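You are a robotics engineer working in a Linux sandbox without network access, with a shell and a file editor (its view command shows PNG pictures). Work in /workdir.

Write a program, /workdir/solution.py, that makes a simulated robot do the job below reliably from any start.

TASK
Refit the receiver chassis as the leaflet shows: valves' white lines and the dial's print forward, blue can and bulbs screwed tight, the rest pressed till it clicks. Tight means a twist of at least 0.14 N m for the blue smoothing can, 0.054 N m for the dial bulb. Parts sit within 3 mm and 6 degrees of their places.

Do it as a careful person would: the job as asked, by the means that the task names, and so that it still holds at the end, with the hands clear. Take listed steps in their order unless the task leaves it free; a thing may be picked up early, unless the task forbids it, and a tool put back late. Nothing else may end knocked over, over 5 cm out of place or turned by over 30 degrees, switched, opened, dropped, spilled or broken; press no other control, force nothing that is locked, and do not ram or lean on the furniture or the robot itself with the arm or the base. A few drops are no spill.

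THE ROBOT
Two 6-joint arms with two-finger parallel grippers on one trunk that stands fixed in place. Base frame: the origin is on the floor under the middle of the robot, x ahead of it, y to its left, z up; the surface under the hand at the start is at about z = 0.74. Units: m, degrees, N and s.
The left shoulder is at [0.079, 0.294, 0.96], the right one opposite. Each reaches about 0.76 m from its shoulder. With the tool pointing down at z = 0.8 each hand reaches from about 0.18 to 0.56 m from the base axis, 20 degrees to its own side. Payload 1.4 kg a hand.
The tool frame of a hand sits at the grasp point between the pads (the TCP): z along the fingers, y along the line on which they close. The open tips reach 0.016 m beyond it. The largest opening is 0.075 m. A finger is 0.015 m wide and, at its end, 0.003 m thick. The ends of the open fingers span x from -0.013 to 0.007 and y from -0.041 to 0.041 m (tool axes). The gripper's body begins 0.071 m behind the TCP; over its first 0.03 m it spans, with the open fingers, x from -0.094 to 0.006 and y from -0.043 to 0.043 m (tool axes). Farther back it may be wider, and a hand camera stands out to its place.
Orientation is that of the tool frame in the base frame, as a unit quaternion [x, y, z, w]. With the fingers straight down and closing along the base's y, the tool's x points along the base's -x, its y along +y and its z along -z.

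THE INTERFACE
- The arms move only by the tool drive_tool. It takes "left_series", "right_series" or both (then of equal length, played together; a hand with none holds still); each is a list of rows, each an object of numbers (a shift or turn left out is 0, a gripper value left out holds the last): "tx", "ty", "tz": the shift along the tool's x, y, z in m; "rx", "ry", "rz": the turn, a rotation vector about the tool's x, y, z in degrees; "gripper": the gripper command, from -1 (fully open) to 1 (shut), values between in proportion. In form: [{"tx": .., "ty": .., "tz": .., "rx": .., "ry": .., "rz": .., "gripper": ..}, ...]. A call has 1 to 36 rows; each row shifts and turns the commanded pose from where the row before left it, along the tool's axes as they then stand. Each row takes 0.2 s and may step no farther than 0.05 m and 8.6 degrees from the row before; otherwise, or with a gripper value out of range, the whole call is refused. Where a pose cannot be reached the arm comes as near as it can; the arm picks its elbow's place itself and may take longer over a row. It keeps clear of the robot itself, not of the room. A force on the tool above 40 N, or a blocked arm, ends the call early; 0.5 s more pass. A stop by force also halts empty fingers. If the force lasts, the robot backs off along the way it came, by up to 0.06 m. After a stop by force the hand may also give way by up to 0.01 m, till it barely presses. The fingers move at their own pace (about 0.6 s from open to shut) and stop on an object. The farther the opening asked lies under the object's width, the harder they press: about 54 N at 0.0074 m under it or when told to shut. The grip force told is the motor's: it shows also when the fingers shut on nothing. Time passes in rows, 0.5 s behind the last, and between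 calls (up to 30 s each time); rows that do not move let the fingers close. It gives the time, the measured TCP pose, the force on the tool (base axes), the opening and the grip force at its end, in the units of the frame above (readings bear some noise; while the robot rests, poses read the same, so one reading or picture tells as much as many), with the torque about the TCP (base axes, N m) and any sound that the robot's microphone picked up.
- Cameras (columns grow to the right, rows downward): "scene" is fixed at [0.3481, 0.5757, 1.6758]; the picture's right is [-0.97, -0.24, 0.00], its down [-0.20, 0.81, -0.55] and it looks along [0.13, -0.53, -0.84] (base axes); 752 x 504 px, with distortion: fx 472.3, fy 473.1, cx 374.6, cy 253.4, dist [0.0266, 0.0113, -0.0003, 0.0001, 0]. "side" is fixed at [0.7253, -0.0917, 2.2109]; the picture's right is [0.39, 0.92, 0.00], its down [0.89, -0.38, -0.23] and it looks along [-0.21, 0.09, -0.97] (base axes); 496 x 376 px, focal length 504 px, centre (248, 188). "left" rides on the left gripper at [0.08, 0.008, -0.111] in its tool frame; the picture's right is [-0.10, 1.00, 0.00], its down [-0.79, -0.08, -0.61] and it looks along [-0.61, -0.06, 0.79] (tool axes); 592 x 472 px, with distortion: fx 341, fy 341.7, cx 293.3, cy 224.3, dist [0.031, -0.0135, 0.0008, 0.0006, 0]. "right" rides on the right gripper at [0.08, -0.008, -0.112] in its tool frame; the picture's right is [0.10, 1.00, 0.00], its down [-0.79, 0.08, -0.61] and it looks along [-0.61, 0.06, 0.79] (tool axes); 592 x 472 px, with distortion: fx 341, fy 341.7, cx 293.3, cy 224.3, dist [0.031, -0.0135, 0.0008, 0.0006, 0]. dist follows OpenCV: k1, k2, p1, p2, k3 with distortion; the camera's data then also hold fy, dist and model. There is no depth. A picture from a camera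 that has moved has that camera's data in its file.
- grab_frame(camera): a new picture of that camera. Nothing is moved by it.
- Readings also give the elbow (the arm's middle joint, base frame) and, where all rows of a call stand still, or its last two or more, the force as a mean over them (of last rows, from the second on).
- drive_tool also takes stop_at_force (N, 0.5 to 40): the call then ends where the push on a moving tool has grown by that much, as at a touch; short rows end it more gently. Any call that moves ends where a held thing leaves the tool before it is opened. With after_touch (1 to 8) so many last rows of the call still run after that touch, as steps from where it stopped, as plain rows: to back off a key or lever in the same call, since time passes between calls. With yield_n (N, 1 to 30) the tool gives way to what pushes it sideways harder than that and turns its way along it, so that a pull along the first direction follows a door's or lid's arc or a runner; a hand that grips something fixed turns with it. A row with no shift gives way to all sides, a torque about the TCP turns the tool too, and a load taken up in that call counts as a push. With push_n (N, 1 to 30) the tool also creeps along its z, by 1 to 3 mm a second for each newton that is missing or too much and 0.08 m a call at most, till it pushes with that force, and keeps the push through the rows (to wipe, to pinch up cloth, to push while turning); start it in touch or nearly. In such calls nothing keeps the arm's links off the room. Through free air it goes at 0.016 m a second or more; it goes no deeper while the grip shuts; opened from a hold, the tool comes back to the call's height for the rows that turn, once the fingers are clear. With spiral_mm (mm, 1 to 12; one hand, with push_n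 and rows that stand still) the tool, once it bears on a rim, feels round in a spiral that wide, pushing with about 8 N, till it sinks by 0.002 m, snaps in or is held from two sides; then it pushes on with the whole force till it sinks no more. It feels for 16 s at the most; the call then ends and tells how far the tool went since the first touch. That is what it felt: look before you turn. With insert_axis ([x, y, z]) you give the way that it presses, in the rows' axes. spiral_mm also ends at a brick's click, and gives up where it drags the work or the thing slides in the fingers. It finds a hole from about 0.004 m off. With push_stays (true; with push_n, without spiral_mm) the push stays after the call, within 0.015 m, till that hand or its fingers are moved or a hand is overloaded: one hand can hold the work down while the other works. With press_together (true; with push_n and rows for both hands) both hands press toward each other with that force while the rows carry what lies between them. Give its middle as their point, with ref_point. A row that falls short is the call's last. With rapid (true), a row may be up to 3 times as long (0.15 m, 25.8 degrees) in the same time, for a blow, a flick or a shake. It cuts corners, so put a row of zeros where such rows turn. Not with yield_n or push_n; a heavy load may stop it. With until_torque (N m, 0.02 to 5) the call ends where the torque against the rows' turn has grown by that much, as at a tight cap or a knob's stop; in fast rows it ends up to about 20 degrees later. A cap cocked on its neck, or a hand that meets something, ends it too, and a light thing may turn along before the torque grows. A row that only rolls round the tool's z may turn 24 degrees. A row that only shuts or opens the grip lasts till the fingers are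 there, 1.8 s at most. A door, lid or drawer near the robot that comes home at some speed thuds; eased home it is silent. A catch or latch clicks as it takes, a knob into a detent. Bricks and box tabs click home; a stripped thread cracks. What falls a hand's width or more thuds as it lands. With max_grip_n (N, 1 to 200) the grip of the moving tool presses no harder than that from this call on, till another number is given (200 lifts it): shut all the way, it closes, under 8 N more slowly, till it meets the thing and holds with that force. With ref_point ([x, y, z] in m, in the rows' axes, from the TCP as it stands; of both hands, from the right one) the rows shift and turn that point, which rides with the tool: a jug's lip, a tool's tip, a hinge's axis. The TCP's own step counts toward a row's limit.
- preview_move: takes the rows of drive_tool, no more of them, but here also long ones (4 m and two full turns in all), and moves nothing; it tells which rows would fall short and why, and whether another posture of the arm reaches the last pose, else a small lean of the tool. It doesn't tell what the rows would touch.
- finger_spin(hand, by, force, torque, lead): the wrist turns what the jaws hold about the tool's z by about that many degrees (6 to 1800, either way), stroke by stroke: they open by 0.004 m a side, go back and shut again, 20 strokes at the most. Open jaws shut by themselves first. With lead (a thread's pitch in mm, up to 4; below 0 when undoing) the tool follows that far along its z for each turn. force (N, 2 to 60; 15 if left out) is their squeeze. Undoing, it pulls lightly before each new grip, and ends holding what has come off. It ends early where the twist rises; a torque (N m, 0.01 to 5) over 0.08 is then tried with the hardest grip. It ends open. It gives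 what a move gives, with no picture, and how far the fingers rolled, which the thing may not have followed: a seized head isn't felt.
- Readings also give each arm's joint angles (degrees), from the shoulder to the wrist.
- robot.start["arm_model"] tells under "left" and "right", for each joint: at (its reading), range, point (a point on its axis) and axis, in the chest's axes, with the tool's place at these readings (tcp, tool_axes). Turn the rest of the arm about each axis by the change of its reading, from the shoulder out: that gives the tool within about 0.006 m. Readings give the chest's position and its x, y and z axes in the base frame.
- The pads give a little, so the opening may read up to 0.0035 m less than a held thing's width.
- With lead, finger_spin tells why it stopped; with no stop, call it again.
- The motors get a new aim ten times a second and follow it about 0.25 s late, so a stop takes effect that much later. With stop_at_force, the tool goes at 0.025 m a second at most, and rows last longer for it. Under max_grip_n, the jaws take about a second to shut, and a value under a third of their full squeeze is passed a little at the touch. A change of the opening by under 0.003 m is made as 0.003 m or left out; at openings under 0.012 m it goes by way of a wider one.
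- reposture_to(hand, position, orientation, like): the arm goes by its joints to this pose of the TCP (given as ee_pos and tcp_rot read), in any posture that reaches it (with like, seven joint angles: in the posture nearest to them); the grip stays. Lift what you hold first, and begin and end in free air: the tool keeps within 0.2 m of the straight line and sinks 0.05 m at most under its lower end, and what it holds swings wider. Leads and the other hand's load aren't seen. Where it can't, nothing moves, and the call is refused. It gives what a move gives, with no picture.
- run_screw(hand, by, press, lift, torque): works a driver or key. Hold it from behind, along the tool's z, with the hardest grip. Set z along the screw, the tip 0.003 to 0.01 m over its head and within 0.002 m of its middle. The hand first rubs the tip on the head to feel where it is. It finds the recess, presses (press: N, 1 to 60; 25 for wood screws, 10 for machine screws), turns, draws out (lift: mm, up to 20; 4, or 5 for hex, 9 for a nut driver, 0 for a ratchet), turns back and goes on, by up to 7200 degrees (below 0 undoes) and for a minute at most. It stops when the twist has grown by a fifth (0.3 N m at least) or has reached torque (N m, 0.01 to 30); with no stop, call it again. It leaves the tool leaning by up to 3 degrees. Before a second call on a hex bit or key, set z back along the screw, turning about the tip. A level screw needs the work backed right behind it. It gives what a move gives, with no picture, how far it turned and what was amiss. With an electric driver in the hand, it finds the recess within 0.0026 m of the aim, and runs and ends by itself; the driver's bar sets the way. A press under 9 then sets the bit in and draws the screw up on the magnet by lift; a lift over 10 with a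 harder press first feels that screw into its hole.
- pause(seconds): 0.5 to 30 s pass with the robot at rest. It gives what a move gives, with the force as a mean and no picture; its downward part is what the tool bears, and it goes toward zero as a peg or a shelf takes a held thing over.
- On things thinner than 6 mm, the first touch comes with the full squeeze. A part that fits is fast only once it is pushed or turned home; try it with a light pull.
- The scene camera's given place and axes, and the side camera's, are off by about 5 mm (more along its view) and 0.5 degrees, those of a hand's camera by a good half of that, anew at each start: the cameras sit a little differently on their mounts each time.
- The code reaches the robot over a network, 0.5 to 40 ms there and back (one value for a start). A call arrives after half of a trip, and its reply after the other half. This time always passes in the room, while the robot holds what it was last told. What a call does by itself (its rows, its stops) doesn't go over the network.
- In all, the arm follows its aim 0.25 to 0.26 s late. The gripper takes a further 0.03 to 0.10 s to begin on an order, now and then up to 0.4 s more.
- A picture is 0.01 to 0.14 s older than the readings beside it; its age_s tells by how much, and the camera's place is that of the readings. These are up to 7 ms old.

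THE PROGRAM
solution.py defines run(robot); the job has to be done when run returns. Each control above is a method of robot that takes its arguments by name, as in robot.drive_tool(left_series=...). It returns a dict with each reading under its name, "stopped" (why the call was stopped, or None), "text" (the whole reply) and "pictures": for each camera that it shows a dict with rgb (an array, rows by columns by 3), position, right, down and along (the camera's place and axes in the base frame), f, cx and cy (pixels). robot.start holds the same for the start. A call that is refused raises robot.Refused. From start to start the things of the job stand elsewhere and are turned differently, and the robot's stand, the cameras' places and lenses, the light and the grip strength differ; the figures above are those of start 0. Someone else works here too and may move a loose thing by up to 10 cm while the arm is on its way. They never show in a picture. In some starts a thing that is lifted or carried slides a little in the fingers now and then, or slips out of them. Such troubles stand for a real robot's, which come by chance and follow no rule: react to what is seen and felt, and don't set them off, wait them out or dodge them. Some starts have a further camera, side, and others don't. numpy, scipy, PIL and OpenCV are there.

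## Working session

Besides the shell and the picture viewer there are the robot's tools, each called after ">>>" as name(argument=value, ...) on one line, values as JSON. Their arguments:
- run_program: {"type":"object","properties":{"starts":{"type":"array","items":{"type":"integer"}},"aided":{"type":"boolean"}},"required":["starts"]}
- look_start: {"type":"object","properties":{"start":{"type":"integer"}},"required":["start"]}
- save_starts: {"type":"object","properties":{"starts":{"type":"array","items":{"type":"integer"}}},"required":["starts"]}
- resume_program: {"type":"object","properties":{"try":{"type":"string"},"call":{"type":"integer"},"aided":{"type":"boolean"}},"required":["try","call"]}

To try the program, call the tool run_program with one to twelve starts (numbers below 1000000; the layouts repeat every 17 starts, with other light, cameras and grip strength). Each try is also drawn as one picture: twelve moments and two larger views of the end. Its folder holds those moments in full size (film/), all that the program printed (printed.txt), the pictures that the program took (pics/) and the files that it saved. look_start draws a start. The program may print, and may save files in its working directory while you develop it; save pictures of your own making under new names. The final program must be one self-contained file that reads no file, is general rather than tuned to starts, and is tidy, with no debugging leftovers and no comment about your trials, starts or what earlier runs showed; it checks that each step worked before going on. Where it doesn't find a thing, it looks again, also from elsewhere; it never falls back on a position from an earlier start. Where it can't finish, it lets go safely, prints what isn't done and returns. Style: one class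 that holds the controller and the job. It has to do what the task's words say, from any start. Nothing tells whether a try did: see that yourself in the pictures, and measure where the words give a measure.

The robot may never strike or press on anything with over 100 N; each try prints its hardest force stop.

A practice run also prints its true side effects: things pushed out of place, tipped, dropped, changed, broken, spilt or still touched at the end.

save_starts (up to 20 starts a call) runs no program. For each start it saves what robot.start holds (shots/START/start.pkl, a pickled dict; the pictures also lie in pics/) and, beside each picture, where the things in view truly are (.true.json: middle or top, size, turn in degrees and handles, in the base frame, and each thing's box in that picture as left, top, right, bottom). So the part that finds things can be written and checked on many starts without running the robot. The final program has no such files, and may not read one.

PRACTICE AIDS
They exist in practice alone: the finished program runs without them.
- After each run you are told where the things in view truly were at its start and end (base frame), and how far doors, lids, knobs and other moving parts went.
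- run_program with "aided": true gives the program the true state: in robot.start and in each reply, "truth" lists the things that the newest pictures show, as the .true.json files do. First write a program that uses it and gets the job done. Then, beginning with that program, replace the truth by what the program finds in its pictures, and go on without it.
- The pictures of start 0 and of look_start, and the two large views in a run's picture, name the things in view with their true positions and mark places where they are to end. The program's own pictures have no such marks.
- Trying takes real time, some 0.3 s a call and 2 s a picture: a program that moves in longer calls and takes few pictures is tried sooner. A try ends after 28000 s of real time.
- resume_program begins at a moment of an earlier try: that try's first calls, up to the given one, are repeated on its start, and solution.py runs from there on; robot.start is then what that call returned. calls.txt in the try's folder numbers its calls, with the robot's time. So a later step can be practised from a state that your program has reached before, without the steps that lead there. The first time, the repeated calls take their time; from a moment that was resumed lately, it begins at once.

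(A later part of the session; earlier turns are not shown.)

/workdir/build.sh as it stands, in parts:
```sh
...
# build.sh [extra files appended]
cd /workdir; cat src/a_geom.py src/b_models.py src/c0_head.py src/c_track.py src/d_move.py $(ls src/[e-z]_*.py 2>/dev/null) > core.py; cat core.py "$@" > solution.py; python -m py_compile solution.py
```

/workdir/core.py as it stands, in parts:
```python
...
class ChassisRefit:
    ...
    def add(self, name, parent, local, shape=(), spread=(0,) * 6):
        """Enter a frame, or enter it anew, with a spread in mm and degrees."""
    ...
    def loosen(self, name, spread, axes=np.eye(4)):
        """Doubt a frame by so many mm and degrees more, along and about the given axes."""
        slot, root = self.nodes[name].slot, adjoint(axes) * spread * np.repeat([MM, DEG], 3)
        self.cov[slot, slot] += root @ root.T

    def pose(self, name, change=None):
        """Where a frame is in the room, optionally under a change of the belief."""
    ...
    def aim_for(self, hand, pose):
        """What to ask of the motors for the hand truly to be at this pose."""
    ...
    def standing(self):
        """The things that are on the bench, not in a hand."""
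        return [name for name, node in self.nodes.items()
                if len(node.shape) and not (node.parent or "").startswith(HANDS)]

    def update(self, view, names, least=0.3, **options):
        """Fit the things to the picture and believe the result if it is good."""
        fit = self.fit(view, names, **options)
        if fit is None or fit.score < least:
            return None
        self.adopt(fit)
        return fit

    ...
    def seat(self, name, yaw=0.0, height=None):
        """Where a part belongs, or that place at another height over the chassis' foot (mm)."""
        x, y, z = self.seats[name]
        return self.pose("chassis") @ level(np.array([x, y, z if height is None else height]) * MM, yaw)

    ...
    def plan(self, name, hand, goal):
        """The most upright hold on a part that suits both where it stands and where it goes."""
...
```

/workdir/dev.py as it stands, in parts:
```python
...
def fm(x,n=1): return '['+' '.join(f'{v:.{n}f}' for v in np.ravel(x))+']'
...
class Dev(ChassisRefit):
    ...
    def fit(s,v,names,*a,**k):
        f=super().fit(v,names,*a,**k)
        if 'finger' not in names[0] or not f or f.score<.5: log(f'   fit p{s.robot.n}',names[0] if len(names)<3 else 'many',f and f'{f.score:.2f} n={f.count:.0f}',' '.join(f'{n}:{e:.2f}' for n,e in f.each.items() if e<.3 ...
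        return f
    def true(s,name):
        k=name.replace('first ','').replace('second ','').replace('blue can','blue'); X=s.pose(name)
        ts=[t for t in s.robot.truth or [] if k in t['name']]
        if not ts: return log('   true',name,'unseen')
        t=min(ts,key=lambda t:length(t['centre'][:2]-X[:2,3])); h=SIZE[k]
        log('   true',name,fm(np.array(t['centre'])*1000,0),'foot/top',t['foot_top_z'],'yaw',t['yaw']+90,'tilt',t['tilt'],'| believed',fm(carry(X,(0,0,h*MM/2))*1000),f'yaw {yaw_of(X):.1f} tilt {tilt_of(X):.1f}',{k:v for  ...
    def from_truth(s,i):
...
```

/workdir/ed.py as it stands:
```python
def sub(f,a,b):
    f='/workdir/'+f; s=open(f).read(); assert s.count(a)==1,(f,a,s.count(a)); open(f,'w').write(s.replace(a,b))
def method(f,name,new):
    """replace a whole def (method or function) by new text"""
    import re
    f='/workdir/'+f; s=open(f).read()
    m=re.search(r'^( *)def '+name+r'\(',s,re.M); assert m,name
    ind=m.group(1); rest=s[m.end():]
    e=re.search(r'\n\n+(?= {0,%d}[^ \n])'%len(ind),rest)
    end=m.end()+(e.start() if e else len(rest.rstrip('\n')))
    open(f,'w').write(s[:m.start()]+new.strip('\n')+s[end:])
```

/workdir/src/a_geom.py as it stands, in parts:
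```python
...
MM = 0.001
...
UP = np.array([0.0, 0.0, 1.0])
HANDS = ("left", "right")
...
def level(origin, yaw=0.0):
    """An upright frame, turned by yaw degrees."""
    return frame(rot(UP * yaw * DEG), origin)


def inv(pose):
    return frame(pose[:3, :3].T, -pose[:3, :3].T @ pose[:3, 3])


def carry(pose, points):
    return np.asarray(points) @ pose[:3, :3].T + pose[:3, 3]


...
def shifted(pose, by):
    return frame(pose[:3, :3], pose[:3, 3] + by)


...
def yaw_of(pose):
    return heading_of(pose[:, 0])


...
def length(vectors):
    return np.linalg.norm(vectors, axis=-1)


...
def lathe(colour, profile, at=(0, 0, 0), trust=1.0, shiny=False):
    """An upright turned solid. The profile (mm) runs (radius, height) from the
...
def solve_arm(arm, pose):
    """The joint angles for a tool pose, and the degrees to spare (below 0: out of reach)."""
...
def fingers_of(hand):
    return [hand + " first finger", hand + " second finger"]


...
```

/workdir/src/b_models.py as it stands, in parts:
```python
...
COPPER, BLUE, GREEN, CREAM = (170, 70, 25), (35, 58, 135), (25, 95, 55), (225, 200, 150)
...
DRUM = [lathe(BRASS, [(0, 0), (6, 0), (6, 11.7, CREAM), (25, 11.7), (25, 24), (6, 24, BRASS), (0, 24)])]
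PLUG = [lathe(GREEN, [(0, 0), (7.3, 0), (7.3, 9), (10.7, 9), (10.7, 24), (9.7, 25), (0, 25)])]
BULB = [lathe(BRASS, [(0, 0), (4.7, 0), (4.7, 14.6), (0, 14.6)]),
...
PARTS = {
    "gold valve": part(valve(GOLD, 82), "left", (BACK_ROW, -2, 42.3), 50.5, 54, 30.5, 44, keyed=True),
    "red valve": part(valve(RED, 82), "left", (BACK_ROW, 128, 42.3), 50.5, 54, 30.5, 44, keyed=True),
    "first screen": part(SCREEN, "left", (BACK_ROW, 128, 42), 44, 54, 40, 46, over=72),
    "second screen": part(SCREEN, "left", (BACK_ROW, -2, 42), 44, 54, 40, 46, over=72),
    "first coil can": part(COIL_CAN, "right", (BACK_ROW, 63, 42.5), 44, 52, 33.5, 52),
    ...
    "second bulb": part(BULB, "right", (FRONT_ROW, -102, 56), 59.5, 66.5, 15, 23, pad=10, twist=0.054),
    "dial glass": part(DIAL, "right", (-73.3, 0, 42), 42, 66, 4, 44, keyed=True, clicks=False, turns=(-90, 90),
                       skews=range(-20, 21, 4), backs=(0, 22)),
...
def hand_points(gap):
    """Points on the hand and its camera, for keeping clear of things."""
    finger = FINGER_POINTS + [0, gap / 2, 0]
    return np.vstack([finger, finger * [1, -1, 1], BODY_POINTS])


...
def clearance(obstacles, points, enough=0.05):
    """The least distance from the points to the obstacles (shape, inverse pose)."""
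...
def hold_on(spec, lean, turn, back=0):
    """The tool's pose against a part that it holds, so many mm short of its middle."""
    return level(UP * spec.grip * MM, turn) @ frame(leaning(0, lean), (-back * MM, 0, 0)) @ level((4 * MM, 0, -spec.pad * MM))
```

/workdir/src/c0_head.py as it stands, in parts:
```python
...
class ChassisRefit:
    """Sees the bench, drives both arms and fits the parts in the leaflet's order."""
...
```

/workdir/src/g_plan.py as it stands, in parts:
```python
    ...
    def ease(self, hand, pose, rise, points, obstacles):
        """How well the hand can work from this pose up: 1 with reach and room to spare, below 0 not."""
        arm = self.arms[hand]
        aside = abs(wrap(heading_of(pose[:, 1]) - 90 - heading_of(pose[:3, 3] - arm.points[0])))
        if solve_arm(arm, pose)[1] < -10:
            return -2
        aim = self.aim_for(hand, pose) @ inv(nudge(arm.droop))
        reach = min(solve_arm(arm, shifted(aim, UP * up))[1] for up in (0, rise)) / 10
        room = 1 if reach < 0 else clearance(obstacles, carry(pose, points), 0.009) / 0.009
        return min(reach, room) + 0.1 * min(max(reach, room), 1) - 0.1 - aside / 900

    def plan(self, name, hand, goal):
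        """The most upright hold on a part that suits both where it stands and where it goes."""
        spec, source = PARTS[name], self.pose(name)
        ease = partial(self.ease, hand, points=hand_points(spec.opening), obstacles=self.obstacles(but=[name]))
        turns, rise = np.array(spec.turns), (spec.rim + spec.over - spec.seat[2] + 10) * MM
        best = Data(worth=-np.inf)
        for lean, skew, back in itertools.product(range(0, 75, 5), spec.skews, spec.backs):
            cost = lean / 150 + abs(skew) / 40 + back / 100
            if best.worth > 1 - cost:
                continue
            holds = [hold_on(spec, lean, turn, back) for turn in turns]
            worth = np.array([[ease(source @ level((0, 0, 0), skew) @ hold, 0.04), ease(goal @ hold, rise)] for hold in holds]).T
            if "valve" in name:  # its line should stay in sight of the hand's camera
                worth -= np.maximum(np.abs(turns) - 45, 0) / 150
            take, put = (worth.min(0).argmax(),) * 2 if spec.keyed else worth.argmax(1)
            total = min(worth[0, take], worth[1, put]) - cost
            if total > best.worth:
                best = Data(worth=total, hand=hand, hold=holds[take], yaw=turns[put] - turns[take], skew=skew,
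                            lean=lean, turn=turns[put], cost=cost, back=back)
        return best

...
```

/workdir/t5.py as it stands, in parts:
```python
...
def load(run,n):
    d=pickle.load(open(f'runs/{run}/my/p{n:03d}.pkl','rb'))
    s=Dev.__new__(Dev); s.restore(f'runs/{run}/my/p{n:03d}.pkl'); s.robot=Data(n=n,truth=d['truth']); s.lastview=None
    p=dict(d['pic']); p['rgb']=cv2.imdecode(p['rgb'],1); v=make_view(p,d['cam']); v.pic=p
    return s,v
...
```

```bash
cd /workdir && cat sec.sh cl.py zo.py tr.py st.py t5.py t7.py t10.py; ./sec.sh 025_start7 "PLAN voltage" "PLAN second bulb" 200
```

```text
#!/bin/bash
# sec.sh run "from pattern" "to pattern" [width] : part of a log, compact
f=$(ls -d /workdir/runs/$1)/log.txt
awk -v a="$2" -v b="$3" '$0~a{p=1} p{print} p&&$0~b{exit}' $f | grep -v "^   fit p" | sed -E 's/^([0-9]+) [0-9]+s ([lr] [0-9]+) \[[^]]*\] err/\1 \2/; s/foot.top \[[^]]*\] //; s/believed //; s/^   true [a-z ]*/   T /; s/^ +/ /; s/-0\.0+([] ])/0\1/g; s/([[ -])0\./\1./g; s/(yaw -?[0-9]+)\.[0-9]/\1/g' | cut -c1-${4:-170}
# cl.py run from to : raw calls
import pickle,sys,glob,numpy as np
np.set_printoptions(precision=1,suppress=True,linewidth=200)
f=open(glob.glob(f'/workdir/runs/{sys.argv[1]}*')[0]+'/my/calls.pkl','rb')
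while 1:
    try: c=pickle.load(f)
    except EOFError: break
    if int(sys.argv[2])<=c['n']<=int(sys.argv[3]):
        print(c['n'],c['h'],'aim',c['aim'][:3,3]*1000,'read',c['read'][:3,3]*1000,c['joints'])
        if len(sys.argv)>4: print('   ',' | '.join(l for l in c['text'].split('\n') if not l.startswith(('left_','right_','chest')))[:int(sys.argv[4])])
# zo.py cols scale half overlay(0/1) run:n[:name] ... : crops around a part (upright), to v/m1.png
from t5 import *
import glob
if os.path.exists('v/m1.png'): os.remove('v/m1.png')
cols,sc,half,ov=int(sys.argv[1]),float(sys.argv[2]),int(sys.argv[3]),int(sys.argv[4]); ims=[]
for a in sys.argv[5:]:
    r,n,*nm=a.split(':'); run=os.path.basename(glob.glob(f'runs/{r}*')[0]); n=min(k for k in (int(f[-7:-4]) for f in glob.glob(f'runs/{run}/my/p*.pkl')) if k>=int(n)); s,v=load(run,int(n))
    h=v.camera.split()[0]; nm=[k for k in s.nodes if k.startswith(nm[0].replace('_',' '))][0] if nm else s.arms[h].holds
    c=project(v,carry(inv(s.pose(v.camera))@s.pose(nm),s.nodes[nm].shape[-1].centre)) if nm else np.array([296.,200])
    if ov: im=cv2.imread(f'runs/{run}/my/o{int(n):03d}.jpg'); k=1.5
    else:
        im=(255*(v.pic['rgb'][:,:,::-1]/255)**.75).astype(np.uint8); k=1
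        if h in HANDS: im=im[::-1,::-1]
    if h in HANDS: c=np.array(v.size.shape[::-1])-1-c
    M=np.array([[sc/k,0,(half-c[0])*sc],[0,sc/k,(half-c[1])*sc]]); im=cv2.warpAffine(np.ascontiguousarray(im),M,(int(2*half*sc),)*2,flags=cv2.INTER_CUBIC)
    cv2.putText(im,a,(3,14),0,.5,(0,255,255)); ims.append(im)
while len(ims)%cols: ims.append(0*ims[0])
cv2.imwrite('v/m1.png',np.vstack([np.hstack(ims[k:k+cols]) for k in range(0,len(ims),cols)]))
# tr.py run from to name... : truth over pictures (prints only changes)
import pickle,glob,sys
from types import SimpleNamespace as Data
run=glob.glob(f'/workdir/runs/{sys.argv[1]}*')[0]; last={}
for f in sorted(glob.glob(run+'/my/p*.pkl')):
    n=int(f.split('/p')[-1][:-4])
    if int(sys.argv[2])<=n<=int(sys.argv[3]):
        for t in pickle.load(open(f,'rb'))['truth'] or []:
            if any(k in t['name'] for k in sys.argv[4:]):
                r=(t['name'],t['centre'],t['yaw']+90,t['tilt'],t['foot_top_z'])
                if r not in last.setdefault(t['name'],[])[-2:]: print(n,*r); last[t['name']].append(r)
# st.py runs... : per part: looks while entering (believed off; belief error against truth), rest height, presses
import re,sys,glob,numpy as np
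num=lambda s:np.array([float(x) for x in re.findall(r'-?\d+\.?\d*',s)])
for run in sys.argv[1:]:
  for d in sorted(glob.glob(f'/workdir/runs/{run}*')):
    print(d.split('/')[-1]); txt=open(d+'/log.txt').read()
    for sec in txt.split('=== pick ')[1:]:
        name=sec.split(' (call')[0]
        if '=== enter' not in sec or 'LEFT' not in sec: continue
        ent=re.split('=== (?:press|screw)',sec.split('=== enter')[-1])[0]
        rows=re.findall(r'off (\[.*?\]) h (\S+).*\n +true .*? (\[.*?\]) foot/top (\[.*?\]) .*believed (\[.*?\])',ent)
        fin=re.findall(r'LEFT.*\nSEAT.*\n +true .*? (\[.*?\]) foot/top .* tilt (\d+) \| believed (\[.*?\])',sec)
        if not fin or not rows: continue
        o=num(fin[0][2])-num(fin[0][0]); e=np.array([num(r[4])-num(r[2])-o for r in rows])
        pr=len(re.findall(r'^\d+ \d+s ',re.split('=== (?:press|screw)',sec)[-1].split('LEFT')[0],re.M))-2
        print(f'  {name:15s} err {np.round(e.mean(0),1)} rest {num(rows[-1][3])[0]*1000-740:.0f}/{rows[-1][1]} n{pr} tilt{fin[0][1]} |',' '.join('%.1f,%.1f,%.0f'%(*num(r[0]),float(r[1])) for r in rows))
exec(open('core.py').read()); exec(open('dev.py').read()); exec(open('x1.py').read())
import sys
def load(run,n):
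    d=pickle.load(open(f'runs/{run}/my/p{n:03d}.pkl','rb'))
    s=Dev.__new__(Dev); s.restore(f'runs/{run}/my/p{n:03d}.pkl'); s.robot=Data(n=n,truth=d['truth']); s.lastview=None
    p=dict(d['pic']); p['rgb']=cv2.imdecode(p['rgb'],1); v=make_view(p,d['cam']); v.pic=p
    return s,v
if __name__=='__main__':
  for n in (13,15,17,19,21,25,28):
    s,v=load('007_start2',n); a=s.arms['left']
    goal=s.pose('chassis')@level(np.r_[PARTS['gold valve'].seat[:2],60]*MM,0)@inv(s.nodes['gold valve'].local)
    print(n,fm(a.read[:3,3]*1000),fm(a.joints),fm(solve_arm(a,a.read)[0]),'goal',fm(solve_arm(a,s.aim_for('left',goal))[0]),v.pic.get('age_s'))
from t5 import *
os.chdir('/tmp')
only=[a for a in sys.argv[1:] if not a.isdigit()]
for i in [int(a) for a in sys.argv[1:] if a.isdigit()]:
    st=pickle.load(open(f'/workdir/shots/{i}/start.pkl','rb'))
    s=Dev(Data(start=st,Refused=Exception)); s.from_truth(i); out=[]
    for n in PARTS:
        if not only or any(k.replace('_',' ') in n for k in only):
            t=time.time(); p=s.plan(n,PARTS[n].hand,s.seat(n)); out.append(f'{n[:3]}{n.split()[1][:2]} {p.worth+p.cost:.2f}/{p.lean}/{p.turn:.0f}/b{p.back}'+(f'/k{p.skew}' if p.skew else ''))
            if PARTS[n].twist: p=s.plan_turning(n); out.append(f'({p.hand[0]} {p.worth+p.lean/150+2.5*7.5/p.sweep:.2f}/{p.lean}/{p.sweep:.0f})')
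        s.add(n,'chassis',inv(s.pose('chassis'))@s.seat(n),PARTS[n].shape)
    print(i,*out)
from t5 import *
os.chdir('/tmp'); ims=[]
class Stop(Exception): pass
for i in map(int,sys.argv[1:]):
    st=pickle.load(open(f'/workdir/shots/{i}/start.pkl','rb'))
    if os.path.exists('log.txt'): os.remove('log.txt')
    s=Dev(Data(start=st,Refused=Exception)); t=time.time()
    vs=[make_view(st['pictures'][c],c) for c in s.fixed]; s.overview=lambda:vs
    def park(h): raise Stop
    s.park=park
    try: s.survey()
    except Stop: pass
    print(i,f'{time.time()-t:.0f}s',[l[5:-1].replace(' camera','') for l in open('log.txt') if 'SEEK' in l]); ims.append(overlay(s,vs[0],s.standing(),1.2))
cv2.imwrite('/workdir/v/m1.png',np.hstack(ims[:2]))
PLAN voltage plug right lean 5 turn 22.5 yaw 15 skew 0 sweep 0 ease .67
=== pick voltage plug (call 327)
328 l 24 z981.7 [-.4 -.4 -1.1 .1 .3 .1] F [-1 1 -1] [-.01 -.03 .00] gap 64.0 .1  
329 r 17 z853.5 [-.8 -1.7 2.5 -.2 .0 .2] F [-2 -1 -0] [.00 -.01 .04] gap 35.0 .1  
 p330r voltage plug .64 in hand [.5 -.9 85.7]
331 r 13 z778.7 [.2 -2.7 1.1 -.2 .0 .0] F [1 0 -0] [.02 .00 -.02] gap 35.0 .1  
 p332r voltage plug .55 in hand [-3.1 .8 11.6]
333 r 7 z779.0 [.1 -2.9 1.0 -.1 -.1 .1] F [2 0 -0] [-.03 .01 -.03] gap 35.0 .1  
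 p334r voltage plug .55 in hand [-4.1 .3 12.2]
335 r 1 z780.8 [-.2 -2.7 2.7 -.2 .0 0] F [-1 -1 -1] [.00 -.01 .03] gap 20.8 59.4  
336 r 12 z809.9 [-1.4 -1.8 2.1 .1 .2 .3] F [-1 -0 -0] [-.02 .00 .05] gap 20.8 58.9  
 p337r off [71.2 -75.2] h 39.6 tilt 8.0 ch .62 held .65 SLID
 T [536 -227 789] yaw .0 tilt 0 | [522.4 -228.7 791.9] yaw -.2 tilt 8.0 
=== enter voltage plug (call 337)
338 r 20 z841.1 [.0 -2.3 1.6 -.1 -.2 0] F [0 0 0] [.00 .04 .03] gap 20.8 59.1  
 p339r off [1.4 -.1] h 72.7 tilt .7 ch .59 held .52 
 T [468 -151 822] yaw 14 tilt 8 | [454.9 -152.6 825.2] yaw 14 tilt .7 
340 r 8 z828.5 [-.8 -1.7 5.5 -.2 -.1 -.1] F [-1 -0 1] [.06 .00 -.01] gap 20.8 59.5  
 p341r off [-1.2 .4] h 61.0 tilt .1 ch .58 held .42 
 T [465 -150 810] yaw 14 tilt 9 | [452.4 -152.0 813.5] yaw 14 tilt .1 
342 r 7 z828.0 [-1.5 -2.8 7.9 -.2 .2 0] F [-0 -0 2] [.06 -.15 .03] gap 20.8 58.9  
 p343r off [-2.0 -.2] h 60.8 tilt .4 ch .59 held .44 
 T [465 -151 810] yaw 14 tilt 9 | [451.6 -152.6 813.3] yaw 14 tilt .4 
344 r 7 z827.7 [-2.8 -2.9 9.9 -.3 .3 .0] F [-1 -1 2] [.02 -.16 .00] gap 20.8 58.5  
 p345r off [-2.1 -.2] h 60.8 tilt .3 ch .59 held .45 
 T [465 -151 810] yaw 14 tilt 9 | [451.5 -152.6 813.3] yaw 14 tilt .3 
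346 r 7 z827.0 [-3.9 -4.1 11.6 -.4 .5 0] F [-3 -0 3] [.01 -.19 -.09] gap 20.8 59.2  
 p347r off [-2.3 -.9] h 60.7 tilt .5 ch .58 held .42 
 T [465 -151 809] yaw 14 tilt 9 | [451.3 -153.2 813.2] yaw 14 tilt .5 
348 r 7 z826.7 [-5.1 -3.9 13.8 -.6 .7 -.2] F [-3 -0 3] [.05 -.21 -.04] gap 20.8 59.0  
 p349r off [-2.4 -.7] h 60.9 tilt .4 ch .59 held .42 
 T [464 -151 809] yaw 14 tilt 9 | [451.2 -153.0 813.4] yaw 14 tilt .4 
350 r 19 z824.5 [-3.3 -4.2 33.9 -.7 -.2 -.2] F [-2 -1 12] [.06 -.60 .01] gap 20.8 59.2  
 p351r off [-2.2 -1.4] h 60.3 tilt .7 ch .59 held .44 
 T [465 -151 809] yaw 14 tilt 9 | [451.3 -153.7 812.8] yaw 14 tilt .7 
352 r 8 z827.1 [-6.0 -5.7 16.1 -.9 .7 0] F [-1 0 5] [.03 -.29 -.06] gap 20.8 58.7  
 p353r off [-2.1 -1.2] h 61.7 tilt .5 ch .58 held .43 
 T [465 -151 810] yaw 14 tilt 9 | [451.5 -153.5 814.2] yaw 14 tilt .5 
354 r 7 z827.2 [-6.8 -4.7 14.8 -.9 .9 -.2] F [-6 -2 4] [.02 -.25 .01] gap 20.8 58.7  
 p355r off [-2.4 -1.0] h 62.0 tilt .6 ch .60 held .42 
 T [465 -151 810] yaw 14 tilt 9 | [451.2 -153.3 814.5] yaw 14 tilt .6 
356 r 7 z827.2 [-6.3 -5.8 14.9 -.7 .7 -.2] F [-3 -0 4] [.01 -.27 -.01] gap 20.8 58.4  
 p357r off [-2.5 -1.3] h 62.1 tilt .5 ch .58 held .43 
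 T [465 -151 810] yaw 14 tilt 10 | [451.0 -153.6 814.6] yaw 14 tilt .5 
358 r 7 z827.6 [-6.7 -5.8 15.4 -1.2 1.2 -.3] F [-2 -2 4] [.07 -.26 -.07] gap 20.8 59.2  
 p359r off [-3.0 -1.6] h 62.8 tilt 1.0 ch .60 held .45 
 T [464 -152 811] yaw 14 tilt 10 | [450.6 -153.8 815.3] yaw 14 tilt 1.0 
360 r 7 z827.4 [-6.8 -6.2 15.2 -1.2 .9 -.2] F [-3 -0 4] [.02 -.25 -.06] gap 20.8 59.1  
 p361r off [-3.1 -1.6] h 62.8 tilt .9 ch .59 held .42 
 T [464 -152 811] yaw 14 tilt 10 | [450.5 -153.8 815.3] yaw 14 tilt .9 
362 r 20 z825.1 [-5.4 -5.7 37.3 -1.1 .1 -.2] F [-1 -0 11] [-.03 -.56 .00] gap 20.8 58.6  
 p363r off [-2.9 -2.1] h 62.3 tilt 1.0 ch .59 held .42 
 T [464 -152 810] yaw 14 tilt 10 | [450.6 -154.3 814.8] yaw 14 tilt 1.0 
STOP left hand out of reach, approached as far as the arm can: row 12 (row 12: the arm would meet the other arm; short by .008 m and 1.0 degrees) stops so far: 3, the hardest at 40 N stopped in row 13
365 l 20 z1049.8 [20.0 39.2 1.2 .8 .7 3.3] F [1 0 -1] [.00 .01 -.03] gap 75.0 .2  
TROUBLE the left arm was stopped on its way
366 r 1 z827.4 [-4.6 -6.9 39.5 -1.1 .1 -.2] F [-1 -0 1] [.00 .00 .01] gap 35.6 .0  
367 r 12 z896.1 [-4.8 -5.1 37.6 -1.1 .1 -.2] F [-0 1 0] [.03 -.01 .01] gap 35.6 .0  
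368 l 18 z983.3 [.0 .7 0 .0 .4 0] F [0 0 -1] [.02 -.01 -.03] gap 75.0 .1  
369 r 16 z1015.4 [-4.9 -1.9 40.4 -1.1 .3 -.3] F [-0 0 0] [.01 .04 .01] gap 35.6 .0  
PLAN first bulb right lean 25 turn 45.0 yaw 37 skew 0 sweep 0 ease .63
=== pick first bulb (call 371)
372 r 14 z895.6 [-5.4 -5.3 39.6 -1.2 .3 -.1] F [-1 -1 1] [.00 .01 -.01] gap 28.8 .0  
 p373r first bulb .47 in hand [38.3 4.1 113.1]
374 r 13 z823.3 [-5.6 -6.6 39.1 -.9 .1 -.3] F [-1 0 -0] [.01 .03 -.01] gap 28.8 .0  
 p375r first bulb .44 in hand [5.9 6.8 48.3]
376 r 7 z823.4 [-5.3 -7.2 39.1 -1.0 .2 -.3] F [-0 1 0] [.01 -.02 .00] gap 28.8 .0  
 p377r first bulb .44 in hand [6.9 6.5 48.3]
378 r 7 z821.8 [-6.0 -5.8 37.8 -.9 .0 -.3] F [4 0 0] [-.03 .08 .06] gap 28.8 .0  
 p379r first bulb .42 in hand [6.4 6.2 46.7]
380 r 7 z822.0 [-6.0 -6.2 37.9 -1.0 .3 -.1] F [-0 -0 1] [-.03 .02 -.04] gap 28.8 .1  
 p381r first bulb .42 in hand [5.4 5.2 47.3]
382 r 7 z822.3 [-5.6 -6.6 38.1 -1.2 .2 -.1] F [-0 0 -0] [-.02 .03 .01] gap 28.8 .0  
 p383r first bulb .43 in hand [6.2 4.8 47.5]
TROUBLE the fingers do not get to the first bulb
384 r 13 z900.6 [-6.2 -5.3 38.7 -1.3 .3 -.2] F [-0 -1 -0] [.00 -.03 -.03] gap 28.8 .1  
385 r 14 z1021.5 [-6.5 -1.7 40.4 -1.1 .3 -.2] F [-1 0 -1] [.00 .00 .03] gap 28.8 .0  
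PLAN second bulb right lean 0 turn 37.5 yaw 37 skew 0 sweep 0 ease .75
```

```bash
cd /workdir && python zo.py 3 3 70 1 025_start7:334:voltage 025_start7:337 025_start7:341 && cp v/m1.png v/m2.png && python zo.py 3 3 70 0 025_start7:334:voltage 025_start7:337 025_start7:341 && python -c "
import cv2,numpy as np
cv2.imwrite('v/m1.png',np.vstack([cv2.imread('v/m2.png'),cv2.imread('v/m1.png')]))"; grep -n "fit p33[47]\|fit p339" runs/025_start7/log.txt; python cl.py 025_start7 364 366 900
```

```text
756:   fit p334 many 0.62 n=790 dial stand:0.35
760:   fit p337 many 0.63 n=978 
761:   fit p337 voltage plug 0.50 n=50 
762:   fit p337 voltage plug 0.65 n=45 
767:   fit p339 many 0.64 n=1026 
768:   fit p339 voltage plug 0.52 n=46 
769:   fit p339 voltage plug 0.47 n=47 
365 left aim [ 313.9  -58.8 1048.6] read [ 333.9  -19.6 1049.8] [50.9 20.2 66.1 67.4 98.7 18.6]
    time: 825.7 | stops so far: 3, the hardest at 40 N
366 right aim [ 470.1 -136.7  787.9] read [ 465.5 -143.6  827.4] [20.9 53.5 61.6 65.2 89.3 -0.5]
    time: 826.7 | right joints allow a turn about the tool's z of: [120.0, -120.0] | stops so far: 3, the hardest at 40 N
```

View /workdir/v/m1.png

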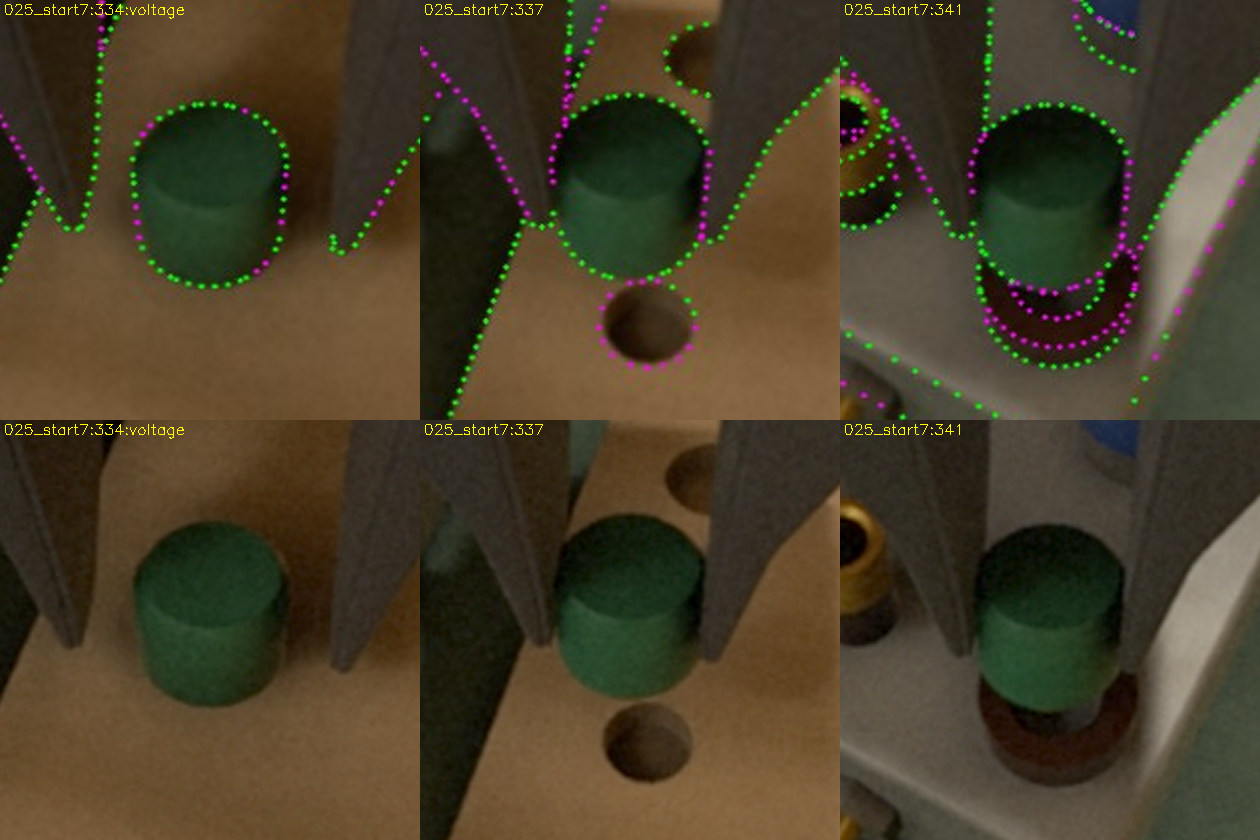

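```bash
cd /workdir && ls runs | tail -12; grep -l "voltage plug" runs/*/log.txt | while read f; do echo $f $(grep -oE "p[0-9]+r voltage plug" $f | grep -oE "[0-9]+" | tr '\n' ' ') "|" $(grep -oE "fit p[0-9]+ voltage plug" $f | grep -oE "[0-9]+" | uniq| tr '\n' ' '); done; python - <<'E'
import json,glob
for i in range(17):
    for f in sorted(glob.glob(f'/workdir/shots/{i}/pics/*scene*.true.json')):
        print(i,[(t['name'],[round(x*1000) for x in t['centre'][:2]]) for t in json.load(open(f))['things'] if 'screen' in t['name']])
E
```

```text
018_start8
019_start2
020_start8
021_start0
021_start1
021_start3
021_start4
022_start0
023_start1
024_start1
025_start10
025_start7
runs/011_start2/log.txt |
runs/014_start2/log.txt | 122 124 126 128 134
runs/018_start2/log.txt 355 357 374 | 360 362 364 366 368 371
runs/018_start8/log.txt 396 398 400 423 | 403 405 407 409 411 413 415 417 420
runs/021_start0/log.txt 403 405 407 424 | 410 412 414 416 418 421
runs/021_start1/log.txt 397 399 | 402 404
runs/021_start3/log.txt 399 401 403 405 407 430 | 410 412 414 416 418 420 422 424 427
runs/021_start4/log.txt 397 399 401 403 405 424 | 408 410 412 414 416 418 421
runs/025_start7/log.txt 330 332 334 | 337 339 341 343 345 347 349 351 353 355 357 359 361 363
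0 [('silver valve screen', [423, 385]), ('silver valve screen', [669, 343])]
1 [('silver valve screen', [448, 388]), ('silver valve screen', [665, 339])]
2 [('silver valve screen', [453, 362]), ('silver valve screen', [703, 371])]
3 [('silver valve screen', [518, 414]), ('silver valve screen', [626, 411])]
4 [('silver valve screen', [495, 378]), ('silver valve screen', [698, 261])]
5 [('silver valve screen', [487, 378]), ('silver valve screen', [616, 411])]
6 [('silver valve screen', [474, 403]), ('silver valve screen', [555, 359])]
7 [('silver valve screen', [457, 371]), ('silver valve screen', [533, 358])]
8 [('silver valve screen', [520, 382]), ('silver valve screen', [696, 362])]
9 [('silver valve screen', [429, 380]), ('silver valve screen', [689, 247])]
10 [('silver valve screen', [435, 403]), ('silver valve screen', [563, 394])]
11 [('silver valve screen', [406, 387]), ('silver valve screen', [685, 282])]
12 [('silver valve screen', [492, 402]), ('silver valve screen', [648, 257])]
13 [('silver valve screen', [478, 399]), ('silver valve screen', [682, 310])]
14 [('silver valve screen', [422, 293]), ('silver valve screen', [709, 397])]
15 [('silver valve screen', [507, 394]), ('silver valve screen', [636, 285])]
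16 [('silver valve screen', [425, 381]), ('silver valve screen', [626, 404])]
```

```bash
cd /workdir && cat > t12.py <<'E'
from t5 import *
os.chdir('/workdir')
log=lambda *a:None
P=[('018_start2',357),('018_start2',360),('018_start2',374),('018_start8',400),('018_start8',403),('018_start8',423),('021_start0',407),('021_start0',410),('021_start0',424),('021_start3',407),('021_start3',410),('021_start4',405),('021_start4',408),('025_start7',334),('025_start7',337),('025_start7',339)]
S=[]
for r,n in P:
    s,v=load(r,n); h='right'
    ChassisRefit.update(s,v,fingers_of(h),.45); s.update(v,[k for k in s.standing() if k not in('bench','leaflet','voltage plug')]); s.loosen('voltage plug',(.7,.7,.3,0,0,0)); S.append((s,v))
def ev(r,z0,z1,ch,top,r0=7.3):
    sh=[lathe(GREEN,[(0,0),(r0,0),(r0,z0),(r,z0)]+([(r,z1-ch)] if ch else [])+[(r-ch,z1,top),(0,z1)])]; out=[]
    for s,v in S:
        s.nodes['voltage plug'].shape=sh; f=s.fit(v,['voltage plug']); out.append(f.score if f else 0)
    print((r,z0,z1,ch,top),'%.3f'%np.mean(out),fm(out,2))
for a in [(10.7,9,25,1,GREEN),(11,9,25,1,GREEN),(11,9,25,0,GREEN),(10.7,9,25,0,GREEN),(11,10,25,0,GREEN),(11,11,25,0,GREEN),(11,10,24,0,GREEN),(11,9,24,0,GREEN),(11.3,10,25,0,GREEN)]: ev(*a)
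E
python t12.py 2>&1 | tail -12; grep -h -A12 '"voltage plug"' shots/0/pics/*scene*.true.json | tr -d ' \n' | cut -c1-300
```

```text
(10.7, 9, 25, 1, (25, 95, 55)) 0.578 [0.56 0.51 0.49 0.65 0.55 0.69 0.63 0.51 0.47 0.67 0.59 0.72 0.58 0.61 0.50 0.53]
(11, 9, 25, 1, (25, 95, 55)) 0.567 [0.47 0.58 0.40 0.58 0.66 0.69 0.62 0.54 0.46 0.59 0.62 0.67 0.64 0.57 0.54 0.45]
(11, 9, 25, 0, (25, 95, 55)) 0.427 [0.36 0.38 0.32 0.41 0.47 0.54 0.48 0.45 0.38 0.42 0.45 0.49 0.50 0.41 0.45 0.31]
(10.7, 9, 25, 0, (25, 95, 55)) 0.488 [0.45 0.42 0.42 0.54 0.47 0.57 0.61 0.41 0.42 0.58 0.45 0.63 0.47 0.55 0.40 0.40]
(11, 10, 25, 0, (25, 95, 55)) 0.460 [0.40 0.45 0.37 0.48 0.48 0.56 0.55 0.41 0.40 0.49 0.45 0.56 0.49 0.50 0.43 0.35]
(11, 11, 25, 0, (25, 95, 55)) 0.470 [0.45 0.44 0.40 0.52 0.45 0.60 0.50 0.40 0.39 0.53 0.47 0.59 0.48 0.50 0.42 0.37]
(11, 10, 24, 0, (25, 95, 55)) 0.481 [0.46 0.48 0.41 0.55 0.49 0.59 0.52 0.43 0.40 0.54 0.46 0.60 0.48 0.51 0.41 0.38]
(11, 9, 24, 0, (25, 95, 55)) 0.494 [0.44 0.49 0.39 0.52 0.54 0.59 0.56 0.45 0.40 0.53 0.49 0.60 0.53 0.52 0.47 0.38]
(11.3, 10, 25, 0, (25, 95, 55)) 0.365 [0.30 0.27 0.31 0.36 0.32 0.47 0.44 0.42 0.32 0.37 0.33 0.42 0.39 0.36 0.46 0.30]
```

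```bash
cd /workdir && python - <<'E'
s=open('t12.py').read()
s=s[:s.index('def ev')]+'''
def ev(r,z0,z1,ch,lo):
    sh=[lathe(GREEN,[(0,0),(7.3,0),(7.3,z0)]+([(r-lo,z0)] if lo else [])+[(r,z0+lo),(r,z1-ch),(r-ch,z1),(0,z1)])]; out=[]
    for s,v in S:
        s.nodes['voltage plug'].shape=sh; f=s.fit(v,['voltage plug']); out.append(f.score if f else 0)
    print((r,z0,z1,ch,lo),'%.3f'%np.mean(out),fm(out,2))
for a in [(10.85,9,25,1,0),(10.85,9,25,1.5,0),(10.85,9,25,2,0),(10.85,10,25,1,0),(10.85,11,25,1,0),(10.85,9,25,1,1),(10.85,9,25,1.5,1),(11,9,25,1.5,1.5),(10.85,10,25,1.5,1),(10.85,10,25,1.5,0)]: ev(*a)
'''
open('t12.py','w').write(s)
E
python t12.py 2>&1 | tail -12
```

```text
(10.85, 9, 25, 1, 0) 0.583 [0.52 0.56 0.45 0.63 0.61 0.70 0.64 0.54 0.46 0.65 0.62 0.72 0.61 0.61 0.51 0.49]
(10.85, 9, 25, 1.5, 0) 0.579 [0.54 0.56 0.47 0.63 0.61 0.70 0.59 0.49 0.46 0.66 0.60 0.70 0.59 0.59 0.51 0.53]
(10.85, 9, 25, 2, 0) 0.560 [0.53 0.57 0.48 0.61 0.58 0.69 0.55 0.49 0.44 0.63 0.58 0.66 0.58 0.55 0.50 0.52]
(10.85, 10, 25, 1, 0) 0.553 [0.53 0.52 0.46 0.62 0.51 0.71 0.56 0.48 0.44 0.64 0.60 0.68 0.57 0.56 0.46 0.50]
(10.85, 11, 25, 1, 0) 0.512 [0.52 0.48 0.48 0.56 0.49 0.68 0.50 0.43 0.40 0.58 0.54 0.60 0.52 0.50 0.44 0.48]
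(10.85, 9, 25, 1, 1) 0.556 [0.53 0.54 0.48 0.62 0.51 0.70 0.56 0.48 0.45 0.64 0.60 0.68 0.57 0.56 0.47 0.49]
(10.85, 9, 25, 1.5, 1) 0.534 [0.53 0.53 0.49 0.59 0.55 0.69 0.53 0.42 0.42 0.61 0.58 0.63 0.53 0.53 0.45 0.48]
(11, 9, 25, 1.5, 1.5) 0.532 [0.51 0.57 0.47 0.57 0.59 0.69 0.49 0.46 0.40 0.58 0.56 0.61 0.56 0.50 0.48 0.47]
(10.85, 10, 25, 1.5, 1) 0.489 [0.50 0.51 0.48 0.51 0.48 0.65 0.47 0.42 0.35 0.53 0.53 0.55 0.48 0.47 0.43 0.48]
(10.85, 10, 25, 1.5, 0) 0.537 [0.52 0.52 0.47 0.59 0.55 0.70 0.53 0.44 0.43 0.61 0.59 0.63 0.54 0.53 0.48 0.46]
```

```bash
cd /workdir && cat > t13.py <<'E'
from t5 import *
import glob,collections
os.chdir('/workdir')
log=lambda *a:None
for run in sys.argv[1:]:
    low=collections.defaultdict(list); tot=collections.Counter()
    for f in sorted(glob.glob(f'runs/{run}/my/p*.pkl')):
        n=int(f[-7:-4]); s,v=load(run,n); h=v.camera.split()[0]
        if h not in HANDS: continue
        s.update(v,fingers_of(h),.45); fit=s.fit(v,[k for k in s.standing() if k not in('bench','leaflet')])
        if not fit: continue
        for k in fit.each:
            if fit.counts[k]>8:
                tot[k]+=1
                if fit.each[k]<.3: low[k].append(f'{n}:{fit.each[k]:.2f}/{fit.counts[k]:.0f}'.replace(':0.',':.'))
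    print(run)
    for k in low: print('  ',k,tot[k],len(low[k]),*low[k][:14])
E
python t13.py 025_start7 025_start10 2>&1 | tail -40
```

```text
025_start7
   second coil can 54 1 28:.27/11
   second screen 21 12 69:.11/72 95:.04/209 191:.01/115 213:.01/233 215:.05/232 218:.03/270 302:.13/89 305:.08/134 307:.04/145 309:.06/131 311:.06/139 314:.05/170
   chassis 137 2 110:.07/222 195:.25/78
   valve tray 64 1 110:.01/16
   gold valve 70 1 110:.10/252
   red valve 65 6 110:.02/62 316:.29/80 318:.22/87 320:.21/93 322:.20/103 327:.28/78
   black valve 67 1 110:.08/77
   first coil can 57 1 198:.18/22
   dial stand 51 2 222:.25/13 332:.30/62
   voltage plug 30 7 373:.04/57 375:.02/71 377:.05/71 379:.03/71 381:.03/72 383:.03/72 389:.03/52
025_start10
   glass valve 17 1 23:.27/21
   first screen 5 1 66:.15/204
```

```bash
cd /workdir && cp -r src src_025 && python - <<'E'
from ed import *
sub('src/b_models.py',"(10.7, 9), (10.7, 24), (9.7, 25)","(10.8, 9), (10.8, 23.8), (9.6, 25)")
sub('src/g_plan.py',"            return -2\n","            return -2.0\n")
sub('src/g_plan.py',"""        room = 1 if reach < 0 else clearance(obstacles, carry(pose, points), 0.009) / 0.009
""","""        tips = length(points * [1, 0, 1]) < 0.025
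        room = 1 if reach < 0 else min(clearance(obstacles, carry(pose, points[which]), wanted) / wanted
                                       for which, wanted in ((tips, 0.006), (~tips, 0.011)))
""")
E
./build.sh; time python t7.py 7 8 10 0 3
```

```text
7 golva 0.95/40/-15/b0 redva 0.99/30/-22/b0 firsc 1.00/35/-15/b0 secsc 1.00/45/-30/b0 firco 0.97/50/8/b0 secco 1.00/30/22/b0 blava 0.99/35/-45/b0 glava 0.95/25/-30/b0 greva 0.96/25/-45/b0 bluca 0.98/10/15/b0 (r 0.89/20/105) tundr 0.52/5/90/b0 volpl 0.99/5/8/b0 firbu 0.95/25/45/b0 (l 0.89/0/180) secbu 0.99/0/30/b0 (r 0.90/10/172) diagl 0.53/30/90/b0/k-20
8 golva 0.97/60/-8/b0 redva 0.96/45/-15/b0 firsc 0.98/50/-15/b0 secsc 0.54/60/-8/b0 firco 0.19/65/22/b0 secco 1.00/50/22/b0 blava 0.98/50/-30/b0 glava 0.82/40/-15/b0 greva 0.99/35/-15/b0 bluca 1.00/30/22/b0 (r 0.95/35/68) tundr 0.25/30/-8/b0 volpl 0.91/15/22/b0 firbu 0.80/45/45/b0 (l 0.94/25/112) secbu 1.00/20/22/b0 (r 0.94/25/112) diagl 0.05/40/90/b0
10 golva 0.97/60/-8/b0 redva 0.99/40/-30/b0 firsc 1.00/45/-22/b0 secsc 0.50/60/-15/b0 firco 0.57/65/15/b0 secco 0.85/50/15/b0 blava 0.98/50/-30/b0 glava 0.71/40/-15/b0 greva 0.99/35/-22/b0 bluca 1.00/35/8/b0 (r 0.95/40/60) tundr 0.30/25/-38/b0 volpl 0.91/15/8/b0 firbu 0.82/40/30/b0 (l 0.93/20/120) secbu 1.00/20/15/b0 (r 0.94/25/105) diagl -0.10/45/90/b0/k-4
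0 golva 0.96/60/-8/b0 redva 0.98/45/-15/b0 firsc 1.00/50/-15/b0 secsc 0.49/60/-15/b0 firco 0.56/65/15/b0 secco 1.00/50/22/b0 blava 0.98/50/-30/b0 glava 0.87/45/0/b0 greva 0.99/35/-15/b0 bluca 1.00/30/15/b0 (r 0.94/35/75) tundr 0.30/25/-15/b0 volpl 0.84/0/120/b0 firbu 0.82/40/38/b0 (l 0.93/25/120) secbu 1.00/15/22/b0 (r 0.92/20/128) diagl 0.48/40/90/b0/k-16
3 golva 0.96/60/-8/b0 redva 0.98/45/-15/b0 firsc 1.00/50/-15/b0 secsc 0.50/60/-8/b0 firco 0.55/65/15/b0 secco 1.00/45/22/b0 blava 0.99/50/-30/b0 glava 0.87/45/0/b0 greva 0.99/35/-15/b0 bluca 1.00/30/22/b0 (r 0.95/35/75) tundr 0.25/30/-30/b0 volpl 1.00/10/22/b0 firbu 0.82/40/45/b0 (l 0.94/25/112) secbu 1.00/15/22/b0 (r 0.93/20/128) diagl 0.53/40/90/b0
real	2m4.492s
user	2m4.439s
sys	0m0.128s
```

```bash
cd /workdir && cat > t14.py <<'E'
from t5 import *
os.chdir('/tmp')
def why(s,h,pose,rise,n):
    a=s.arms[h]; aim=s.aim_for(h,pose); pts=hand_points(PARTS[n].opening)
    J=[solve_arm(a,shifted(aim,UP*u)) for u in (0,rise)]; j=min(J,key=lambda x:x[1])
    c=min((clearance([(s.nodes[k].shape,inv(s.pose(k)))],carry(pose,pts)),k) for k in s.standing() if k!=n)
    return f'reach {j[1]:.0f} {fm(j[0],0)} room {c[0]*1000:.0f} {c[1]}'
name=[n for n in PARTS if sys.argv[1].replace('_',' ') in n][0]
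for i in map(int,sys.argv[2:]):
    st=pickle.load(open(f'/workdir/shots/{i}/start.pkl','rb'))
    s=Dev(Data(start=st,Refused=Exception)); s.from_truth(i)
    for n in PARTS:
        if n==name: break
        s.add(n,'chassis',inv(s.pose('chassis'))@s.seat(n),PARTS[n].shape)
    sp=PARTS[n]; h=sp.hand; p=s.plan(n,h,s.seat(n)); print(i,'src',fm(s.pose(n)[:2,3]*1000,0),round(yaw_of(s.pose(n))),'goal',fm(s.seat(n)[:2,3]*1000,0),round(yaw_of(s.seat(n))),'plan',p.lean,p.turn,p.skew,round(p.worth+p.cost,2))
    rise=(sp.rim+sp.over-sp.seat[2]+10)*MM
    for lean in ([p.lean-15,p.lean,p.lean+15] if 'dial' in n else [p.lean]):
        hold=hold_on(sp,lean,p.turn-p.yaw)
        print('  ',lean,'S',why(s,h,s.pose(n)@level((0,0,0),p.skew)@hold,.04,n),'| G',why(s,h,s.seat(n,p.yaw)@hold,rise,n))
E
python t14.py dial 8 10 7 3 12; python t14.py drum 8 7;  python t14.py first_coil 8
```

```text
8 src [476 -393] -72 goal [554 10] -2 plan 40 90 0 0.05
   25 S reach 62 [-15 29 103 26 76 -31] room 12 bench | G reach -15 [29 74 14 77 69 -56] room 14 glass valve
   40 S reach 54 [-19 28 121 -5 67 -30] room 6 bench | G reach 2 [25 69 26 62 55 -56] room 7 black valve
   55 S reach 41 [-23 29 134 -31 57 -26] room -3 bench | G reach 18 [22 57 56 35 41 -53] room -1 black valve
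10 src [503 -406] -77 goal [547 -5] 7 plan 45 90 -4 -0.1
   30 S reach 69 [-16 30 102 19 78 -22] room 6 bench | G reach -10 [26 74 14 80 62 -68] room 14 glass valve
   45 S reach 54 [-19 31 121 -15 71 -21] room 3 bench | G reach 1 [22 72 22 70 47 -69] room 1 black valve
   60 S reach 42 [-22 34 133 -44 64 -17] room 0 bench | G reach 10 [19 63 46 50 31 -68] room -8 voltage plug
7 src [642 -400] -55 goal [466 -10] 0 plan 30 90 -20 0.53
   15 S reach -22 [-10 77 14 74 84 -24] room 13 bench | G reach 14 [35 53 51 65 78 -54] room 12 glass valve
   30 S reach 6 [-12 65 39 47 77 -24] room 7 bench | G reach 31 [31 44 71 48 64 -56] room 14 glass valve
   45 S reach 34 [-14 50 73 13 70 -21] room 1 bench | G reach 48 [26 38 85 32 50 -55] room 1 black valve
3 src [502 -393] -79 goal [544 -8] -3 plan 40 90 0 0.53
   25 S reach 61 [-14 33 96 27 80 -23] room 19 dial stand | G reach -6 [28 73 14 78 69 -56] room 14 glass valve
   40 S reach 58 [-16 31 117 -6 73 -22] room 14 bench | G reach 10 [24 59 45 53 55 -56] room 7 black valve
   55 S reach 45 [-19 32 130 -34 65 -19] room 11 bench | G reach 26 [20 52 65 32 41 -53] room -1 black valve
12 src [549 -388] -57 goal [532 0] -3 plan 35 90 -16 0.78
   20 S reach 32 [-11 47 71 43 81 -27] room 19 dial stand | G reach -9 [31 73 14 80 73 -55] room 13 glass valve
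   35 S reach 60 [-14 36 93 18 73 -26] room 15 bench | G reach 8 [27 59 43 57 60 -55] room 12 black valve
   50 S reach 62 [-17 38 112 -16 64 -23] room 8 bench | G reach 25 [23 51 65 35 46 -53] room -1 black valve
8 src [492 296] 3 goal [622 136] -2 plan 30 -7.5 0 0.25
   30 S reach 60 [1 33 115 1 92 3] room 2 valve tray | G reach 11 [17 58 47 44 94 6] room 11 grey valve
7 src [477 273] -4 goal [530 118] 0 plan 5 90.0 0 0.52
   5 S reach 39 [4 43 81 49 90 -0] room 3 valve tray | G reach 8 [19 58 43 79 95 109] room 7 red valve
8 src [587 -223] 0 goal [688 69] -2 plan 65 22.5 0 0.19
   65 S reach 44 [20 46 107 -28 134 26] room 12 bench | G reach 4 [33 75 34 5 101 5] room 3 second screen
```

```bash
cd /workdir && python - <<'E'
from ed import *
sub('src/b_models.py',"42, 66, 4, 44, keyed","42, 66, 4, 49, keyed")
sub('src/g_plan.py',"abs(skew) / 40 + back / 100","abs(skew) / 70 + back / 200")
E
./build.sh; python t14.py dial 8 10 7 3 12 0 | grep -A2 src | grep -v "^--" | awk 'NR%3!=2'; python t7.py 0 1 2 3 4 5 6 7 8 9 10 11 12 13 14 15 16 dial
```

```text
8 src [476 -393] -72 goal [554 10] -2 plan 45 90 -4 0.44
   45 S reach 48 [-19 26 127 -15 67 -25] room 9 bench | G reach 6 [24 63 39 53 50 -55] room 6 black valve
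10 src [503 -406] -77 goal [547 -5] 7 plan 60 90 -8 0.23
   60 S reach 41 [-20 33 134 -46 68 -13] room 7 bench | G reach 10 [19 63 45 51 31 -68] room -4 voltage plug
7 src [642 -400] -55 goal [466 -10] 0 plan 30 90 -20 0.52
   30 S reach 6 [-12 65 38 48 77 -24] room 7 bench | G reach 30 [31 43 70 49 64 -56] room 18 glass valve
3 src [502 -393] -79 goal [544 -8] -3 plan 40 90 0 0.85
   40 S reach 58 [-16 30 117 -5 73 -22] room 14 bench | G reach 9 [24 59 44 54 55 -56] room 11 black valve
12 src [549 -388] -57 goal [532 0] -3 plan 40 90 -16 0.94
   40 S reach 68 [-15 38 102 3 70 -26] room 12 bench | G reach 13 [25 55 51 50 55 -55] room 11 black valve
0 src [596 -407] -67 goal [543 -12] -1 plan 40 90 -20 0.77
   40 S reach 50 [-14 41 86 12 79 -13] room 11 bench | G reach 8 [24 60 43 57 54 -59] room 11 black valve
0 diagl 0.77/40/90/b0/k-20
1 diagl 0.94/25/90/b0
2 diagl 0.94/15/90/b0/k-12
3 diagl 0.85/40/90/b0
4 diagl 0.94/20/90/b0/k-20
5 diagl 0.94/25/90/b0
6 diagl 0.66/20/90/b0/k-20
7 diagl 0.52/30/90/b0/k-20
8 diagl 0.44/45/90/b0/k-4
9 diagl 0.94/30/90/b0/k-16
10 diagl 0.23/60/90/b22/k-8
11 diagl 0.94/40/90/b0
12 diagl 0.94/40/90/b0/k-16
13 diagl 0.94/25/90/b0
14 diagl 0.94/20/90/b0
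15 diagl 0.65/35/90/b0/k-20
16 diagl 0.94/30/90/b0/k-20
```

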